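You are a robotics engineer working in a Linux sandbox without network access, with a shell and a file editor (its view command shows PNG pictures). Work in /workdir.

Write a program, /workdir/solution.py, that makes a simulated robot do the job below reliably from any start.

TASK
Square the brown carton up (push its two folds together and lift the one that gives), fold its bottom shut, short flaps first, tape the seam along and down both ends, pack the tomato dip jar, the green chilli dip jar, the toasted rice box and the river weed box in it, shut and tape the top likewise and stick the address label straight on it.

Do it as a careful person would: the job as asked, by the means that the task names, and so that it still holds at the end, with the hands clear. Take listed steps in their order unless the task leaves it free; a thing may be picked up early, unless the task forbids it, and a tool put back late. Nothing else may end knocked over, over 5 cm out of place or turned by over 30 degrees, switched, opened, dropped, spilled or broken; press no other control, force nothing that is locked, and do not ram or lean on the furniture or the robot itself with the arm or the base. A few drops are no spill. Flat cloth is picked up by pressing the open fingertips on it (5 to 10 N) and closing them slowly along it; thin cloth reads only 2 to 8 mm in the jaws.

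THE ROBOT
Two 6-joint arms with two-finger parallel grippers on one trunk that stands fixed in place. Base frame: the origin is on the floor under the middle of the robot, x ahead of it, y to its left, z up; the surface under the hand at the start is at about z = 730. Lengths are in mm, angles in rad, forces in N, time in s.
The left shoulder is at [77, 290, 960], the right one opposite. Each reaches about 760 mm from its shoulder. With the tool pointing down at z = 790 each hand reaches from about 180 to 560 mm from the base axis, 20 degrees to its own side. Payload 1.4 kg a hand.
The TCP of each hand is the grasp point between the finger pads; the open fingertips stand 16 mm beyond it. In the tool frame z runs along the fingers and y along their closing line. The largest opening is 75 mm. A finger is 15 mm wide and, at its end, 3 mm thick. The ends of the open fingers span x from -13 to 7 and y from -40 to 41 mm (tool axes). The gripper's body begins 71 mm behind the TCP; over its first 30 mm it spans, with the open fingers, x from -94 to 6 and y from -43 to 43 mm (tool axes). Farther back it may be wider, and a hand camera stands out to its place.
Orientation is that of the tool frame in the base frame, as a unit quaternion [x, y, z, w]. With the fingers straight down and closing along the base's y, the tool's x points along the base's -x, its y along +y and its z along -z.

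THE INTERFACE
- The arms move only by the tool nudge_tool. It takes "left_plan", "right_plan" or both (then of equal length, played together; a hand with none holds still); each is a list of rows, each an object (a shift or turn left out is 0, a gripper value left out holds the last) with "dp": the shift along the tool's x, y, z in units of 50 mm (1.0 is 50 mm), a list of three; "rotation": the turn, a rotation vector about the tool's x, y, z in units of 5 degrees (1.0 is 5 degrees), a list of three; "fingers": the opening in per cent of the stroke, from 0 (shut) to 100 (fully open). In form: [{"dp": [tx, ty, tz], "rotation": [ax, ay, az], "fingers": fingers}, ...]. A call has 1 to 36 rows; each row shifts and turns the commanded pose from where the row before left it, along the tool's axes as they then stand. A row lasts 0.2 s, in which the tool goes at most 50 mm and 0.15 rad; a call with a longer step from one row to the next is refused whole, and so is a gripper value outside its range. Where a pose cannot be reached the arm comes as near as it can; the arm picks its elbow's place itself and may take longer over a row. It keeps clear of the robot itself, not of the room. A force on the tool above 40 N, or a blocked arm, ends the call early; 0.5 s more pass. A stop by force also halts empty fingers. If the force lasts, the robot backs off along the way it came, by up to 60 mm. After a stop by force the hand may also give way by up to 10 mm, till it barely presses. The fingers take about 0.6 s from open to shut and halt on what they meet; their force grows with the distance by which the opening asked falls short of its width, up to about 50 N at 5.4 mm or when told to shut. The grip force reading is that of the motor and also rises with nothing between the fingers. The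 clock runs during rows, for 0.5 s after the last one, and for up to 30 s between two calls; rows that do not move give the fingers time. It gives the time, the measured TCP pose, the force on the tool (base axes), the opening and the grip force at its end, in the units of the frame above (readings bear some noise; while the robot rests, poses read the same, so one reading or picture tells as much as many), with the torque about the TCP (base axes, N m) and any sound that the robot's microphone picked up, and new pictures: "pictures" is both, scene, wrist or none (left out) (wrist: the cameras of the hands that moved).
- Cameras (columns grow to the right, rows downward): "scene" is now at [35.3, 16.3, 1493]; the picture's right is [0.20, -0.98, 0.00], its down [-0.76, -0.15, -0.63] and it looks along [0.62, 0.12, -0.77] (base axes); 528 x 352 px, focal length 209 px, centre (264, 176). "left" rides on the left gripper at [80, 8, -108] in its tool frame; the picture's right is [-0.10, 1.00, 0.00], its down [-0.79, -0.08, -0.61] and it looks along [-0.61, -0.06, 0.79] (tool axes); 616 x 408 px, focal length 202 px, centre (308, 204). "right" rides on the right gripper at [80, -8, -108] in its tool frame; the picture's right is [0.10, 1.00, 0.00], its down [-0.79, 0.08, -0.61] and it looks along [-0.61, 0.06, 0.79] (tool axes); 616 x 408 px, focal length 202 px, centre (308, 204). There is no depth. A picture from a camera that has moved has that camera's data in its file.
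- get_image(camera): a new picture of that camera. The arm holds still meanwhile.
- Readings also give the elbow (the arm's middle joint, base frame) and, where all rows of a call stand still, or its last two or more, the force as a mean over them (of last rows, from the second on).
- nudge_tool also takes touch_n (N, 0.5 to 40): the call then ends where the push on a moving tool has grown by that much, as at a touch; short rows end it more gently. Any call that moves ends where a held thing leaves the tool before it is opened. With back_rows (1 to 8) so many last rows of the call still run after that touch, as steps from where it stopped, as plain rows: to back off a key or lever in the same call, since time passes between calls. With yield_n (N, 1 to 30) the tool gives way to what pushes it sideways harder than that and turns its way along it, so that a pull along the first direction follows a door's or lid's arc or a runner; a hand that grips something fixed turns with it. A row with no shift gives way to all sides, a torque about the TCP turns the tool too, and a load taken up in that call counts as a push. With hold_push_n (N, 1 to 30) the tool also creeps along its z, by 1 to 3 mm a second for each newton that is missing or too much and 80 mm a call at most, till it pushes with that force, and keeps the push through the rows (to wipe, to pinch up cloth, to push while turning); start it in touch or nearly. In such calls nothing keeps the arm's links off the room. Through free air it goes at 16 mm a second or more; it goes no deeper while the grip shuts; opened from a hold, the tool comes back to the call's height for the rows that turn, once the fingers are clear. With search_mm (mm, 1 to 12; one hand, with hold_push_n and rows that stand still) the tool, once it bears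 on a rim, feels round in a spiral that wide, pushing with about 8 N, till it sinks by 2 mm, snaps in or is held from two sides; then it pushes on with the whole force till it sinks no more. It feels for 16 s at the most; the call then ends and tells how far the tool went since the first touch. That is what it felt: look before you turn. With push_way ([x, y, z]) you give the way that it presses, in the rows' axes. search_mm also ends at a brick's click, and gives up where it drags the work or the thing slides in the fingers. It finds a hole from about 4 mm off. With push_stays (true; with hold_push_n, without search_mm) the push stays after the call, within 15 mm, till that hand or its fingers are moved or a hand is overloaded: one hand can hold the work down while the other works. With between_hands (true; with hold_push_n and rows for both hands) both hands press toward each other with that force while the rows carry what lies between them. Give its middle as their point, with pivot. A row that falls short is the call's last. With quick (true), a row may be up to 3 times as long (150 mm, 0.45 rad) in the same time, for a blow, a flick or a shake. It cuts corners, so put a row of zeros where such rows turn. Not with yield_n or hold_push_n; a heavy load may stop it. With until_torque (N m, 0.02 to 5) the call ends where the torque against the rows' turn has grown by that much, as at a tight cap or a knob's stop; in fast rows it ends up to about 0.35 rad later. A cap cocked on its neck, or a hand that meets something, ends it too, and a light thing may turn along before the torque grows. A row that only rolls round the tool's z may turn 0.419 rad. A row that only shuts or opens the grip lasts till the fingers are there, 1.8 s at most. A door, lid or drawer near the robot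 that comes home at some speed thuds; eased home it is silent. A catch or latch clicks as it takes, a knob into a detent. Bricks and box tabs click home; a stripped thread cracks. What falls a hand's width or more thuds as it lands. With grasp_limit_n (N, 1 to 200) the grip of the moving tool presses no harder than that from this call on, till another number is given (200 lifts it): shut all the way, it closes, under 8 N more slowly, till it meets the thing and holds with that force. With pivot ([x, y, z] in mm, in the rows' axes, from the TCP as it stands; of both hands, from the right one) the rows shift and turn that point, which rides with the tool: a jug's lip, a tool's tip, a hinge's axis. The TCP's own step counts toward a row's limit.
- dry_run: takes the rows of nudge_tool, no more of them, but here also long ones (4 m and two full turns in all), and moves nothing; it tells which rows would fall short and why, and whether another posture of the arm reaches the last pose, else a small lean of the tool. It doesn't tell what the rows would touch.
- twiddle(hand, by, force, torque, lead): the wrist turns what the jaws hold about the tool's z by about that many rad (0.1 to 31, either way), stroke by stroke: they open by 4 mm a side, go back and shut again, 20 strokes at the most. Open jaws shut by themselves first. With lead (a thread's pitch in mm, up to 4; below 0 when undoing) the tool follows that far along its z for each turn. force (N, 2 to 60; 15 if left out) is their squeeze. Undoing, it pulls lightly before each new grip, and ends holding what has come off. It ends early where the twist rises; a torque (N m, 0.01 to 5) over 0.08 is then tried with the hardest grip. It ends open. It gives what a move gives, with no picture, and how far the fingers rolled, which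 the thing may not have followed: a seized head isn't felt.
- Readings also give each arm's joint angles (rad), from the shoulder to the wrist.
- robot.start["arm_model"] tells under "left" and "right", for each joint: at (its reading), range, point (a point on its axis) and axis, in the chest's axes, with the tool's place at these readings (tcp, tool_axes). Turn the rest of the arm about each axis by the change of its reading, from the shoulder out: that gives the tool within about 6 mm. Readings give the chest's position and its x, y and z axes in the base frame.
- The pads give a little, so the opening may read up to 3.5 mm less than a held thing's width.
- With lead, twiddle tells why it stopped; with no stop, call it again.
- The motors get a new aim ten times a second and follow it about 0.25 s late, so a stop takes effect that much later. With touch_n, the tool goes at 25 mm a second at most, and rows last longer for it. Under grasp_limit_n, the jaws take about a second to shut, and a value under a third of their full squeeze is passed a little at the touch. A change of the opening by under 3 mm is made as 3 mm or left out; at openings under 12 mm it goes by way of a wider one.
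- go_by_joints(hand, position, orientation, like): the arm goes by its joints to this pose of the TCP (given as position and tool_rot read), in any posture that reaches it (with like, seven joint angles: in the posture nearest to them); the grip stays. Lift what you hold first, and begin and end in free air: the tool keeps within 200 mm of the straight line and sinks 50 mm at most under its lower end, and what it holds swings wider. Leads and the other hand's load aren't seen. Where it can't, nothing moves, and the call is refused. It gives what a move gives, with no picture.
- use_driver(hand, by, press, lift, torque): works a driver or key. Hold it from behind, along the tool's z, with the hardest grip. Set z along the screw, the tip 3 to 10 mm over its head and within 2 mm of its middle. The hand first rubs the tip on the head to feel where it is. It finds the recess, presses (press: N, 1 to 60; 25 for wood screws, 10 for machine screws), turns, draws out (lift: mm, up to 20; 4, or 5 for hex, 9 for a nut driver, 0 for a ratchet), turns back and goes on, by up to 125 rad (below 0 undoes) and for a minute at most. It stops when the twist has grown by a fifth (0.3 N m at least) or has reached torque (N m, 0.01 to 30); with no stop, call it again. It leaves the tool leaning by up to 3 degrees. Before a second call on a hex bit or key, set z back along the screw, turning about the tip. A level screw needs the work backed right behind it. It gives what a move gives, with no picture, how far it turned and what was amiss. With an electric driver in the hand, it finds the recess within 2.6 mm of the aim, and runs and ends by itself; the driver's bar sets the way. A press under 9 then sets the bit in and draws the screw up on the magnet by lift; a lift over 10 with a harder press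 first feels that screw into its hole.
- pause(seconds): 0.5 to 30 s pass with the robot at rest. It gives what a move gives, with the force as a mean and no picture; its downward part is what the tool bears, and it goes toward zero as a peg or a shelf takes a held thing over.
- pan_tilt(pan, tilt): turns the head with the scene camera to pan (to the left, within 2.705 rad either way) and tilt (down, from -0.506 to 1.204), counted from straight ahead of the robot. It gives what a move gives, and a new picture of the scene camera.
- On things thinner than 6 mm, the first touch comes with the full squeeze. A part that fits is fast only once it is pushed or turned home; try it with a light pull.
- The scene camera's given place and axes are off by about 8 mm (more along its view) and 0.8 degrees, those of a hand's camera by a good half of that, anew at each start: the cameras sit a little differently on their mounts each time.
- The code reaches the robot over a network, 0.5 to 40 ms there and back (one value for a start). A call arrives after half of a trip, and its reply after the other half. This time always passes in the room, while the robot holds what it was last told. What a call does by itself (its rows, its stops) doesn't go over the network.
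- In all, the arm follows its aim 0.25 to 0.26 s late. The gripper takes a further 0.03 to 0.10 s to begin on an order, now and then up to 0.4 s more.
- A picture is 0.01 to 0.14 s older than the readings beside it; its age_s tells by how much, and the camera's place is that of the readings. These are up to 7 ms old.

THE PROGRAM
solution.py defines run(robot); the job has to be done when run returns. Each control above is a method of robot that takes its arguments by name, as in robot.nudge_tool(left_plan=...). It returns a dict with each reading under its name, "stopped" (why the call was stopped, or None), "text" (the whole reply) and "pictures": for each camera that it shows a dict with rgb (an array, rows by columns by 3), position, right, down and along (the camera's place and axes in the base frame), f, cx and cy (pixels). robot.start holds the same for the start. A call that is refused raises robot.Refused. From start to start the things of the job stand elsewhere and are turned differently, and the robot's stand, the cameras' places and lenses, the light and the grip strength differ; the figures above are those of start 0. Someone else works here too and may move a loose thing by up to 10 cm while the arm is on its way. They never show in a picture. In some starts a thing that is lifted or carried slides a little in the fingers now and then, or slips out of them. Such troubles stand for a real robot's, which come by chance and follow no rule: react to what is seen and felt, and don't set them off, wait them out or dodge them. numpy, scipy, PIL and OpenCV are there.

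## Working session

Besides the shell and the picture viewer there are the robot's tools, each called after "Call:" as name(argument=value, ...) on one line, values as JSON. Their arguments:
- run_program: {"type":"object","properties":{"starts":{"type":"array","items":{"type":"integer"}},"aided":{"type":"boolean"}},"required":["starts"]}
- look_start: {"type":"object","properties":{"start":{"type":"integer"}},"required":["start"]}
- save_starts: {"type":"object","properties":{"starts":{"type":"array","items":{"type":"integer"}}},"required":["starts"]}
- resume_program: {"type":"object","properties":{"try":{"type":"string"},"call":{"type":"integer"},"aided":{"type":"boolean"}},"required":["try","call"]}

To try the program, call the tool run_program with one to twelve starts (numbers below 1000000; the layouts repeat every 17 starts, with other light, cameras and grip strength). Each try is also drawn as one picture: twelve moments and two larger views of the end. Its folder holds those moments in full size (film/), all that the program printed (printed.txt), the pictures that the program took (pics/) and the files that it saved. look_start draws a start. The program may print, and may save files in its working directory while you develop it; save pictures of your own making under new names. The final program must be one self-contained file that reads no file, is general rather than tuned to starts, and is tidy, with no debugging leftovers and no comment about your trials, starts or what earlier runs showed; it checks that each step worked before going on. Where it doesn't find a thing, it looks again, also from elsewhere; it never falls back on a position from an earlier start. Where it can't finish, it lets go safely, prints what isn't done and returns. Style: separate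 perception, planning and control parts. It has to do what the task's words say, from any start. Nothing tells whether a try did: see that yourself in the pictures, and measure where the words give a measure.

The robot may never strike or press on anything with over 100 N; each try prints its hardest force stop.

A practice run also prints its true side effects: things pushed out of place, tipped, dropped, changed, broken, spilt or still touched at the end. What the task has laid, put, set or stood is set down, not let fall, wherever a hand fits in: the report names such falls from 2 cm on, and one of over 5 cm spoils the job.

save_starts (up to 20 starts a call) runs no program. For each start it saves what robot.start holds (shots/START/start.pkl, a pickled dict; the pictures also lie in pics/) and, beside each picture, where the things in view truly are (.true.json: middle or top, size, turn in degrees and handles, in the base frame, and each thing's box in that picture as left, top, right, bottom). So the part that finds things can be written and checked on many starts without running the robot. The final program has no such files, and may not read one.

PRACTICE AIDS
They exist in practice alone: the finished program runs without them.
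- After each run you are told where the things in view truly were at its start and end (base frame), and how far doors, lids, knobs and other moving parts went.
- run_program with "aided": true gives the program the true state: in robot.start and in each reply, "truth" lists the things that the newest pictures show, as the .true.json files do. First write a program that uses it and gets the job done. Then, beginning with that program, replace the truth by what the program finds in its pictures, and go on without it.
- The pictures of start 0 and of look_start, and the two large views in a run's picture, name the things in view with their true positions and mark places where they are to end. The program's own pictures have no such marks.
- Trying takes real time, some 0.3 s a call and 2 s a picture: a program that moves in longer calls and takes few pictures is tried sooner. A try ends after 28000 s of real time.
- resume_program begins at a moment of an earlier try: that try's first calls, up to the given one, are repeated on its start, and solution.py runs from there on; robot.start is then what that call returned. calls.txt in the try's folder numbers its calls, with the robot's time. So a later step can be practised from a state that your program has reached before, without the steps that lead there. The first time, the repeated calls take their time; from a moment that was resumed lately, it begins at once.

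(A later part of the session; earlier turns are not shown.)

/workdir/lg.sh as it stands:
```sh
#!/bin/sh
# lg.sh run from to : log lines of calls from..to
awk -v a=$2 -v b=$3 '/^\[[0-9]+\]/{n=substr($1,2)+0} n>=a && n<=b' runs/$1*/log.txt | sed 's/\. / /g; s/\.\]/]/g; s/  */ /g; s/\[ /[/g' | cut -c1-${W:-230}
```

```bash
cd /workdir && wc -l src/*.py && cat src/36_closing.py src/62_closing.py && cat x.py
```

```text
   555 src/10_geometry.py
   323 src/20_perception.py
   135 src/25_finding.py
   193 src/30_planning.py
   334 src/35_plans.py
    96 src/36_closing.py
   242 src/40_control.py
    88 src/45_eyes.py
   135 src/50_hands.py
   231 src/60_job.py
   116 src/62_closing.py
  2448 total


class Fold:
    """Shut fingertips on the face of a short flap, at some place along its hinge."""
    TIP = FINGER[:4].mean(0)

    def __init__(self, wall, end, along, R):
        self.wall, self.end, self.along, self.R = wall, end, along, R

    def pose(self, carton, angle, gap=0):
        """The tool's pose with the flap at an angle."""
        flap = carton.flap(self.wall, self.end, angle)
        depth = (apply(np.swapaxes(self.R, -1, -2), flap.R[:, 2]) @ (FINGER[:4] - self.TIP).T).max(-1)
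        place = np.broadcast_arrays(self.along, np.interp(angle, (90, 135), (55, 64)), -Carton.CARD / 2 - depth - gap)
        return tip_pose(flap(np.stack(place, -1)), self.R, self.TIP)


class ClosingPlanner(Planner):
    """Plans the folding and the taping of the carton's upper end."""
    CREASED, HELD_DOWN, OVERBENT, TUCKED, TURNED = 92.0, 97.0, 150.0, 48.0, 76.0

    def leftward(self, wall, end):
        """The sign of the way to the left along a long flap."""
        carton = self.world["carton"]
        return -np.sign(carton.flap(wall, end).R[:, 0] @ carton.pose.R[:, 0])

    def flap_aims(self, wall, end, alongs):
        """Places along a flap, which count away from the robot or to the right, with tool turns and their costs."""
        carton = self.world["carton"]
        along, pitch, swing, roll = grid(alongs, range(-6, 43, 6), range(-36, 37, 6), range(-120, 121, 15))
        flap, away = carton.flap(wall, end, 0), carton.flap(Carton.long_walls(end)[0], end, 0).R[:, 2]
        R = down(heading(flap.p - self.right.model.chain.base), pitch) @ rx(swing) @ rz(roll)
        cost = 0.5 * (1 + R[:, 2, 2]) + np.abs(roll) / 900 + np.abs(along - alongs[0]) / 100
        return np.sign(flap.R[:, 0] @ (away + carton.pose.R[:, 0])) * along, R, cost

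    def bent_demand(self, wall, end, angle, poses):
        """The right hand's fingers may touch a flap at an angle, and nothing else."""
        carton = self.world["carton"].folded({(wall, end): angle})
        panels = {key: panel.placed(carton.pose) for key, panel in carton.panels().items()}
        space = self.space(self.right, 0, skip=[carton.name])
        space.near = [panels.pop((wall, end))]
        space.solids += panels.values()
        return Demand(space, [poses], 10, 0.2)

    def crease(self, wall, end):
        """The flat end of the right fingertips across the edge of a flap, which they take down by weight alone."""
        carton = self.world["carton"]
        along, R, cost = self.flap_aims(wall, end, (30, 50, 70, 85) if wall in Carton.long_walls(end) else (0,))
        inward = carton.flap(wall, end, 0).R[:, 2]
        cost += 2 * (R[:, :, 1] @ inward) ** 2 + 6 * R[:, 2, 0] ** 2
        touch = Touch(np.column_stack([along, 0 * along + Carton.FLAP, 0 * along - Carton.CARD / 2]), R, Fold.TIP)
        demands = [self.bent_demand(wall, end, angle, touch.pose(carton.flap(wall, end, angle)))
                   for angle in np.linspace(carton.flaps[wall, end], self.CREASED, 4)]
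        row = choose(f"crease the {wall} flap", demands, cost)
        return Touch(touch.point[row], R[row], touch.tip)

    def fold(self, wall, end, target, alongs):
        """How the right hand pushes a creased flap further. If it is to hold it, it leaves room for turning the far flap."""
        carton, far = self.world["carton"], Carton.long_walls(end)[1]
        along, R, cost = self.flap_aims(wall, end, alongs)
        folds = Fold(wall, end, along, R)
        demands = [self.bent_demand(wall, end, angle, folds.pose(carton, angle))
                   for angle in np.linspace(carton.flaps[wall, end], target, 5)]
        for angle in (20, self.TUCKED) * (target == self.HELD_DOWN):
            turned = carton.folded({(far, end): angle})
            space = Space(self.right.model, 0, [turned.panels()[far, end].placed(carton.pose)],
                          other=self.left.balls([turned.flap(far, end) * self.left.holds[1].pose]))
            demands.append(Demand(space, [folds.pose(carton, target)], 10, 0.2))
        row = choose(f"fold the {wall} flap", demands, cost)
        return Fold(wall, end, along[row], R[row])

    def flap_turn(self, wall, end):
        """The left hand's hold on the left end of a long flap, by which it turns the flap down."""
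        carton = self.world["carton"].folded({("left", end): 60})
        slant, flip = grid(range(60, 91, 5), (0, 180))
        grips = self.flap_grips(self.leftward(wall, end) * 85, -self.leftward(wall, end) * slant, flip, 60)
        way = [carton.flap(wall, end, angle) * grips for angle in (None, 42, self.TURNED)]
        demands = [Demand(self.space(self.left, 30, put=[carton], other=None), [way[0].backed(55), way[0]], 6, 0.15),
                   Demand(self.space(self.left, 20, skip=[carton.name], other=None), way + [way[1].backed(55)], 10, 0.15)]
        return Hold(self.left, grips[choose("turn a long flap down", demands, np.abs(slant - 85) / 60)], 30, 55)

    @staticmethod
    def seam(carton, end):
        """The frame on the middle of the shut end: x runs along the seam to the left, z up."""
        return Pose(carton.pose((0, Carton.ENDS[end] * Carton.HALF[1], 0)), axes(Z, -carton.pose.R[:, 0]))

    def shutting(self, end):
        """The left hand's fingertips astride the seam, where they hold both long flaps down."""
        seam = self.seam(self.world["carton"], end)
        along, lean = grid((55, 70), range(30, 61, 5))
        R = seam.R @ axes(np.column_stack([-sin(lean), 0 * lean, -cos(lean)]), X)
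        touch = Touch(np.column_stack([along, 0 * along, 0 * along]), R, vec(6.5, 0, 16))
        shut = self.world["carton"].folded({(wall, end): 90 for wall in Carton.HINGE})
        demand = Demand(self.space(self.left, 60, touch=[shut], other=None), [touch.pose(seam, h * Z) for h in (75, 0)])
        row = choose("hold the flaps shut", [demand], np.abs(lean - 45) / 100 + along / 500)
        return Touch(touch.point[row], R[row], touch.tip)

    # ---------------------------------------------------------------- folding an end shut

    def fold_flaps(self, end):
        """Fold the short flaps in, then crease the long ones over them.

        The right flap is bent so far that it stays down. The left one is held down till a long flap covers it."""
        (near, far), plan = Carton.long_walls(end), self.plan
        self.crease_flap("left", end)
        self.crease_flap("right", end)
        hold = self.take_flap(far, end)
        self.leave_flap(self.push_flap("right", end, plan.OVERBENT, (52, 44)))
        fold = self.push_flap("left", end, plan.HELD_DOWN, (-30, -38))
        self.turn_flap(hold, far, end, plan.TUCKED)
        self.leave_flap(fold, 85)
        self.park(self.right)
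        self.turn_flap(hold, far, end, plan.TURNED)
        self.let_flap_go(hold, far, end)
        self.crease_flap(far, end)
        self.crease_flap(near, end)

    def crease_flap(self, wall, end):
        """Take a flap down by its edge. A push from straight above neither slides the carton nor shears it."""
        key, arm = (wall, end), self.right

        def plan(carton):
            touch = self.plan.crease(*key)
            return touch, lambda carton: {arm: Go(touch.pose(carton.flap(*key), 15 * Z), 0)}

        def along_arc(angles, weight):
            return [Go(touch.pose(carton.flap(*key, angle)), push=-weight(angle) * Z, at=touch.tip) for angle in angles]

        for least in (44, 34, 34, 34):
            if self.carton.flaps[key] > least:
                return
            carton, touch = self.approach("carton", plan, spread=Carton.LOOSE)
            start, rest = carton.flaps[key], Carton.rest_after(self.plan.CREASED)
            weight = lambda angle: np.interp(angle - start, (0, 30), (1 if start < 10 else 0.35, 1)) * carton.wall(wall)[1] / 26
            self.move(arm, [touch.pose(carton.flap(*key)), *along_arc([start], weight)], speed=50)
            self.move(arm, along_arc(np.linspace(start, self.plan.CREASED, 10)[1:], weight), speed=14)
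            back = along_arc(np.linspace(self.plan.CREASED, rest, 5)[1:], lambda angle: (angle - rest) / 14)
            self.move(arm, [*back, touch.pose(carton.flap(*key, rest), 30 * Z)], speed=70)
            self.locate(self.world.put(carton.folded({key: rest})), arm, spread=Carton.LOOSE)
        raise Trouble(f"the {wall} flap could not be creased")

    def push_flap(self, wall, end, target, alongs):
        """Push a creased flap further with the right hand, while the left one holds the carton and bears that push."""
        key, arm, holder = (wall, end), self.right, self.left

        def plan(carton):
            fold = self.plan.fold(*key, target, alongs)
            return fold, lambda carton: {arm: Go(fold.pose(carton, carton.flaps[key], 15), 0)}

        start, fold = self.approach("carton", plan, spread=Carton.LOOSE)
        angle, held, extra = start.flaps[key], holder.pose.p, 0.0
        self.move(arm, fold.pose(start, angle), speed=60)
        for _ in range(20):
            goal = min(angle + 13, target + 5)
            pose, way = fold.pose(self.carton, goal), start.flap(*key, (angle + 2 * goal) / 3).R[:, 2]
            push = way * np.clip(Carton.bending_force(goal, start.flaps[key]) + extra, 0, 12)
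            self.bear({arm: Go(pose, push=push),
                       holder: Go(push=-push * (1, 1, 0) - 3.5 * Z, at=holder.goal.local(pose.p) / 2)}, speed=25)
            carton = start.at(start.pose.moved((holder.pose.p - held) * (1, 1, 0)))
            angle = carton.pushed_to(*key, arm.pose)
            self.world.put(carton.folded({key: angle}))
            extra += 0.3 * np.radians(goal - angle) * 60 / arm.lead_of(way, FINGERTIP)
            if angle > target - 1.5:
                return fold
        raise Trouble(f"the {wall} flap did not go down")

    def leave_flap(self, fold, rest=None):
        """Let a pushed flap come back to where it rests, and lift the fingers off it."""
        key, carton = (fold.wall, fold.end), self.carton
        rest = rest or Carton.rest_after(carton.flaps[key])
        way = [Go(fold.pose(carton, angle), push=0 * Z) for angle in np.linspace(carton.flaps[key], rest, 4)]
        self.move_all({self.right: way + [fold.pose(carton, rest, 40)], self.left: Go(push=-3.5 * Z, at=0 * Z)}, speed=80)
        self.world.put(carton.folded({key: rest}))

    def take_flap(self, wall, end):
        def plan(carton):
            hold = self.plan.flap_turn(wall, end)
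            return hold, lambda carton: {self.left: Go(hold.hover(carton.flap(wall, end)), hold.opening)}

        carton, hold = self.approach("carton", plan, spread=Carton.LOOSE)
        self.move(self.left, carton.flap(wall, end) * hold.pose, speed=80)
        self.grip_card(hold)
        return hold

    def turn_flap(self, hold, wall, end, angle, weight=4.5):
        """Turn a gripped flap about its hinge, with some weight on it to keep the carton in place."""
        carton, now = self.carton, self.carton.gripped_at(wall, end, hold.arm.goal)
        grip = carton.flap(wall, end, now).inverse() * hold.arm.goal
        self.move(hold.arm, [Go(carton.flap(wall, end, step) * grip, push=-weight * Z, at=0 * Z)
                             for step in np.linspace(now, angle, 5)[1:]], speed=40, spin=0.22)
        self.world.put(carton.folded({(wall, end): angle}))

    def let_flap_go(self, hold, wall, end):
        self.turn_flap(hold, wall, end, Carton.rest_after(self.carton.flaps[wall, end]), 0.0)
        self.release(Hold(hold.arm, hold.pose, 24, hold.way_in))

    def shut_flaps(self, end):
        """Press both long flaps down with the left hand's open fingers, and keep them down."""
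        def plan(carton):
            touch = self.plan.shutting(end)
            return touch, lambda carton: {self.left: Go(touch.pose(self.plan.seam(carton, end), 75 * Z), 75)}

        carton, touch = self.approach("carton", plan, spread=Carton.LOOSE)
        arm, seam, opening = self.left, self.plan.seam(carton, end), 75
        for _ in range(20):
            height = seam.local(arm.pose(touch.tip))[2]
            if height < 3:
                return self.world.put(carton.folded({(wall, end): 90 for wall in Carton.HINGE}))
            opening = min(opening, np.interp(height, (4, 14, 24, 32, 38), (24, 32, 46, 60, 75)))
            push = arm.push + 0.9 * arm.error(touch.tip)
            self.move(arm, Go(touch.pose(seam, max(height - 14, -5) * Z), opening, push * min(1, 20 / norm(push)), touch.tip), speed=70)
        raise Trouble("the long flaps did not go down")
RESUME=('076_start*','upend')
def main(j):
    L,R=j.left,j.right
    mv=j.rig.play
    def spy(steps,options):
        mv(steps,options)
        if L.holds or R.push.any() or L.push.any(): j.peek()
    j.rig.play=spy
    R.trim=np.zeros(6); j.move(R,Go())
    j.fold_flaps('bottom'); j.mark('folded')
    j.shut_flaps('bottom'); j.mark('shut')
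```

```bash
cd /workdir; cat mk.sh lp.sh
```

```text
cat src/*.py devh.py x.py > solution.py && python fake.py "$@"
#!/bin/bash
# compact log: lp.sh RUN from to
W=230 ./lg.sh $1 $2 $3 | grep -v '^ \|Trace\|^$' | sed 's/TRUE carton/T/g; s/ w0.0//; s/Y\[-\?0 -\?0 -\?100\] //g; s/ F\[[^]]*\]//g' | awk '/^\[[0-9]*\] T /{sub(/^\[[0-9]*\]/,""); printf " |%s",$0; next}{printf "\n%s",$0}'; echo
```

```bash
cd /workdir && cat src/30_planning.py && sed -n '/^class Carton/,$p' src/10_geometry.py
```

```text
# ======================================================================
# Planning
# ======================================================================

def hand_balls(opening):
    """Balls (x, y, z, radius) that fill the gripper, in the tool's frame; fingertips first."""
    balls = []
    for z, xs, out, radius in ((13, (-9, 2), 1.5, 3), (4, (-14, -6, 2), 1.5, 4), (-10, (-25, -12, 0), 2, 6),
                               (-28, (-44, -24, -3), 5, 9), (-55, (-80, -57, -33, -8), 11, 14)):
        balls += [(x, side * (opening / 2 + out), z, radius) for side in (1, -1) for x in xs]
    balls += [(x, y, -84, 16) for x in (-80, -56, -32, -8) for y in (-29, 0, 29)]
    balls += [(-44, 0, z, 31) for z in (-115, -140, -170)]
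    balls += [(x, 0, -118, 10) for x in (0, 25, 50)] + [(86, 0, -116, 24)]
    return np.array(balls, float)


TIP_BALLS, FINGER_BALLS = 10, 22
ARM_RADII = vec(34, 44, 36, 36, 38, 40, 58, 42, 42)


def body_balls(model, q, opening, held=None):
    """Centres and radii of the balls that fill an arm and what it holds."""
    tool, points, directions = model.links(q)
    hand = hand_balls(opening)
    hand = hand if held is None else np.vstack([hand, held])
    centres = tool.p[..., None, :] + hand[:, :3] @ np.swapaxes(tool.R, -1, -2)
    shoulder, elbow, wrist, swivel = np.moveaxis(points[..., 1:5, :], -2, 0)
    arm = [swivel - 68 * model.chain.side * directions[..., 4, :]]
    arm += [wrist + (elbow - wrist) * part for part in (0, 0.2, 0.4, 0.6, 0.8, 1)]
    arm += [elbow + (shoulder - elbow) * part for part in (0.3, 0.6)]
    return np.concatenate([centres, np.stack(arm, -2)], -2), np.concatenate([hand[:, 3], ARM_RADII])


def distance_to(solids, centres, radii):
    """The least distance of each set of balls from some solids."""
    least = np.full(centres.shape[:-2], 200.0)
    low, high = centres.min(tuple(range(centres.ndim - 1))), centres.max(tuple(range(centres.ndim - 1)))
    for solid in solids:
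        reach = np.abs(solid.pose.R) @ solid.half + 120
        if (solid.pose.p + reach > low).all() and (solid.pose.p - reach < high).all():
            least = np.minimum(least, (solid.distance(centres) - radii).min(-1))
    return least


def distance_between(first, second):
    """The least distance between two sets of balls."""
    (a, a_radii), (b, b_radii) = first, second
    squares = (a ** 2).sum(-1)[..., None] + (b ** 2).sum(-1)[..., None, :] - 2 * a @ np.swapaxes(b, -1, -2)
    return (np.sqrt(np.maximum(squares, 0)) - a_radii[:, None] - b_radii).min((-1, -2))


class Space:
    """The room as one arm finds it.

    The whole arm keeps off the solids, and off the balls of the other arm. The first
    few balls of the fingers, and what the hand holds, may touch what is near."""
    BODY = [Solid(Pose((-20, 0, 868)), (390, 1000, 56)), Solid(Pose((0, 0, 1200)), (80, 80, 620), True)]

    def __init__(self, model, opening, solids, near=(), other=None, held=None, free_balls=TIP_BALLS):
        self.model, self.opening, self.other, self.held = model, opening, other, held
        self.solids, self.near, self.free_balls = [*self.BODY, *solids], list(near), free_balls

    def balls(self, q):
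        return body_balls(self.model, q, self.opening, self.held)

    def clearance(self, q):
        centres, radii = self.balls(q)
        least = distance_to(self.solids, centres, radii)
        if self.near:
            rest = np.r_[self.free_balls:len(hand_balls(0)), -len(ARM_RADII):0]
            least = np.minimum(least, distance_to(self.near, centres[..., rest, :], radii[rest]))
        if self.other is not None:
            least = np.minimum(least, distance_between((centres, radii), self.other) - 10)
        return least

    def passable(self, a, b, floor):
        count = 2 + int(np.abs((b - a) * vec(500, 500, 400, 260, 200, 110)).sum() / 22)
        q = np.linspace(a, b, count)
        return (self.clearance(q) >= floor(q)).all()

    def route(self, start, goal):
        """Joint waypoints from start to goal through free air, with room to spare if there is any."""
        try:
            return self.route_with(18.0, start, goal)
        except Trouble:
            return self.route_with(6.0, start, goal)

    def route_with(self, margin, start, goal):
        ends = np.array([start, goal])
        places, slack = self.model.forward(ends), np.minimum(self.clearance(ends), margin) - 1.5

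        def floor(q):
            length, angle = places.gap(self.model.forward(q)[:, None])
            return np.minimum(margin, (slack + 0.1 * (length + 100 * angle)).min(1))

        if self.passable(start, goal, floor):
            return [goal]
        outs, ins = self.escapes(start, floor), self.escapes(goal, floor)
        ways = sorted(([start, a, b, goal] for a in outs for b in ins), key=lambda way: norm(np.diff(way, axis=0)).sum())
        for way in ways:
            if self.passable(way[1], way[2], floor):
                return self.shortened(way, floor)
        way = self.grow_trees(*[max(side, key=lambda q: self.clearance(q)) for side in (outs, ins)], floor)
        return self.shortened([start, *way, goal], floor)

    def escapes(self, q, floor):
        """A posture itself, and those that are freely reached from it by backing and rising."""
        pose = self.model.forward(q)
        back, up = vec((0, 60, 40, 0, 60, 0), (70, 0, 70, 140, 140, 220))
        joints, margin = self.model.inverse(pose.backed(back[:, None]).moved(up[:, None] * Z))
        return [q] + [other for other in joints[margin > 0.03] if self.passable(q, other, floor)]

    def grow_trees(self, start, goal, floor):
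        trees, random = [([start], [None]), ([goal], [None])], np.random.default_rng(0)
        low = np.maximum(np.minimum(start, goal) - 0.9, self.model.chain.low + 0.1)
        high = np.minimum(np.maximum(start, goal) + 0.9, self.model.chain.high - 0.1)

        def extend(tree, target, step):
            nodes, parents = tree
            i = int(np.argmin(norm(np.array(nodes) - target)))
            q = nodes[i] + (target - nodes[i]) * min(1, step / (norm(target - nodes[i]) + 1e-9))
            if not self.passable(nodes[i], q, floor):
                return False
            nodes.append(q)
            parents.append(i)
            return True

        def branch(tree):
            i, way = len(tree[0]) - 1, []
            while i is not None:
                way.append(tree[0][i])
                i = tree[1][i]
            return way

        for n in range(600):
            one, other = trees[n % 2], trees[1 - n % 2]
            target = random.uniform(low, high)
            if n % 4 < 2:
                target = np.clip(random.normal(one[0][random.integers(len(one[0]))], 0.25), low, high)
            if extend(one, target, 0.4) and extend(other, one[0][-1], 9):
                return branch(trees[0])[::-1] + branch(trees[1])[1:]
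        raise Trouble("no free way for the arm was found")

    def shortened(self, way, floor):
        short, i = [], 0
        while i < len(way) - 1:
            i = next(j for j in range(len(way) - 1, i, -1) if j == i + 1 or self.passable(way[i], way[j], floor))
            short.append(way[i])
        return short


class Demand:
    """Rows of tool poses that an arm has to reach, with so much room (mm) and so much play (rad)."""

    def __init__(self, space, poses, room=15.0, play=0.25):
        self.space, self.room = space, room
        self.q, margin = space.model.inverse(Pose.stack(poses, 1))
        self.suppleness = np.minimum(margin.min(1) / play, 1)
        self.suppleness[np.abs(np.diff(self.q, axis=1)).max((1, 2), initial=0) > 2.0] = -1

    def roominess(self, rows):
        return self.space.clearance(self.q[rows]).min(1) / self.room


def ranked(demands, cost, count=1):
    """The best few rows that meet all demands, each with its score: 1 at best, less its cost."""
    merit = np.min([demand.suppleness for demand in demands], 0)
    cost = np.broadcast_to(cost, merit.shape)
    order = np.nonzero((merit > 0) & np.isfinite(cost))[0]
    order, best = order[np.argsort((cost - merit)[order], kind="stable")], []
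    for first in range(0, len(order), 60):
        rows = order[first:first + 60]
        if len(best) == count and (merit - cost)[rows[0]] <= best[-1][1]:
            break
        for demand in demands:
            if len(rows):
                merit[rows] = np.minimum(merit[rows], demand.roominess(rows))
                rows = rows[merit[rows] > 0]
        best = sorted(best + list(zip(rows, (merit - cost)[rows])), key=lambda pair: -pair[1])[:count]
    return best


def best_of(options, what):
    """The rest of the option whose first item, its score, is the highest."""
    if not options:
        raise Trouble(f"no way was found to {what}")
    return max(options, key=lambda option: option[0])[1:]


def choose(what, demands, cost):
    return best_of([(score, row) for row, score in ranked(demands, cost)], what)[0]
class Carton(Thing):
    """The carton. Its frame lies in the middle of the squared walls: x runs from the
    left wall to the right, y from the bottom to the top, z from front to back."""
    LENGTH, WIDTH, CARD, FLAP = 210.0, 150.0, 3.5, 75.0
    HINGE = {"front": 48.0, "right": 44.5, "back": 48.0, "left": 44.5}
    ENDS = {"bottom": -1, "top": 1}
    HALF = vec(LENGTH / 2 + CARD, 48 + CARD / 2, WIDTH / 2 + CARD)
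    FLAT = 2.1

    def __init__(self, pose=on_table(0, 0, 0, HALF[2] + 2.2), shear=FLAT):
        self.name, self.paints, self.turns = "carton", ["card", "tape"], range(0, 180, 6)
        self.pose, self.shear = pose, shear
        self.flaps = {(wall, end): 0.0 for wall in self.HINGE for end in self.ENDS}

    def folded(self, flaps=(), shear=None):
        other = copy.copy(self)
        other.flaps, other.shear = {**self.flaps, **dict(flaps)}, self.shear if shear is None else shear
        return other

    def changed(self, change):
        """After the pose, a change may go on with the shear and the eight flaps."""
        other = super().changed(change)
        if len(change) == 6:
            return other
        return other.folded(zip(self.flaps, np.add(list(self.flaps.values()), change[7:])), self.shear + change[6])

    def corners(self):
        """The four upright creases: front left, front right, back right, back left."""
        a, b = vec(-self.LENGTH / 2, 0, -self.WIDTH / 2), vec(self.LENGTH / 2, 0, -self.WIDTH / 2)
        side = self.WIDTH * vec(cos(self.shear), 0, sin(self.shear))
        return [a, b, b + side, a + side]

    def wall(self, name):
        """A wall's frame in the carton's: x along it, y up it, z inward. Also its length."""
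        corners, i = self.corners(), list(self.HINGE).index(name)
        a, b = corners[i], corners[(i + 1) % 4]
        R = ry(-(0, self.shear, 180, self.shear + 180)[i])
        return Pose((a + b) / 2 - R[:, 2] * self.CARD / 2, R), norm(b - a)

    def hinge(self, name, end, angle=None):
        sign = self.ENDS[end]
        angle = self.flaps[name, end] if angle is None else angle
        return Pose((0, sign * self.HINGE[name], 0), np.diag([sign, sign, 1.0]) @ rx(angle))

    def flap(self, name, end, angle=None):
        """A flap's frame in the room: at its hinge, y out along it, z to its inner face."""
        return self.pose * self.wall(name)[0] * self.hinge(name, end, angle)

    def panels(self):
        """The twelve boards as solids in the carton's frame."""
        panels = {}
        for name, hinge in self.HINGE.items():
            frame, length = self.wall(name)
            panels[name, "wall"] = Solid(frame, (length, 2 * hinge, self.CARD))
            for end in self.ENDS:
                panels[name, end] = Solid(frame * self.hinge(name, end) * Pose((0, self.FLAP / 2, 0)),
                                          (length - 2 * self.CARD, self.FLAP, self.CARD))
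        return panels

    LOOSE = np.concatenate([[10, 10, 2], np.radians([1.5, 1.5, 6]), [6], [6] * 8])

    def standing(self, place, end):
        """Its pose on a place with that end up: the bottom while all is open, or the top once the bottom is shut."""
        height = self.HINGE["front"] + self.FLAP + 0.5 if end == "bottom" else self.HALF[1]
        return place * Pose(height * Z, rx(90 * self.ENDS[end]))

    @staticmethod
    def long_walls(end):
        """The near and the far wall of the carton at the work place, with that end up."""
        return ("front", "back")[::-Carton.ENDS[end]]

    @staticmethod
    def rest_after(angle):
        """The angle that a flap springs back to after it was bent."""
        return 0.6 * np.sign(angle) * max(0, abs(angle) - 10)

    @staticmethod
    def bending_force(angle, rest):
        """The force near a short flap's edge that bends it from its rest to an angle."""
        return 0.4 + 0.1 * min(angle - rest, 0.4 * angle + 6)

    def pushed_to(self, name, end, tool):
        """The angle to which the shut fingers at a pose have pushed a flap."""
        _, out, inward = self.flap(name, end, 0).local(tool(FINGER)).T
        reach = np.hypot(out, inward)
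        angles = np.degrees(np.arctan2(inward, out) + self.CARD / 2 / reach)
        return wrap(angles[reach <= max(self.FLAP, reach.min() + 1)] - 90).max() + 90

    def gripped_at(self, name, end, tool):
        """The angle of a flap that lies between the pads of a tool."""
        _, out, inward = self.flap(name, end, 0).R.T @ tool.R[:, 1]
        return (np.degrees(np.arctan2(-out, inward)) + 60) % 180 - 60

    def outline(self):
        """Points round the flat carton, in its frame."""
        x, y = grid(np.linspace(-105, 255, 9), np.linspace(-123, 123, 7))
        return np.column_stack([x, y, 0 * x + 6 - self.HALF[2]])[(np.abs(x - 75) > 179) | (np.abs(y) > 122)]

    @property
    def shape(self):
        return list(self.panels().values())

    marks = shape
```

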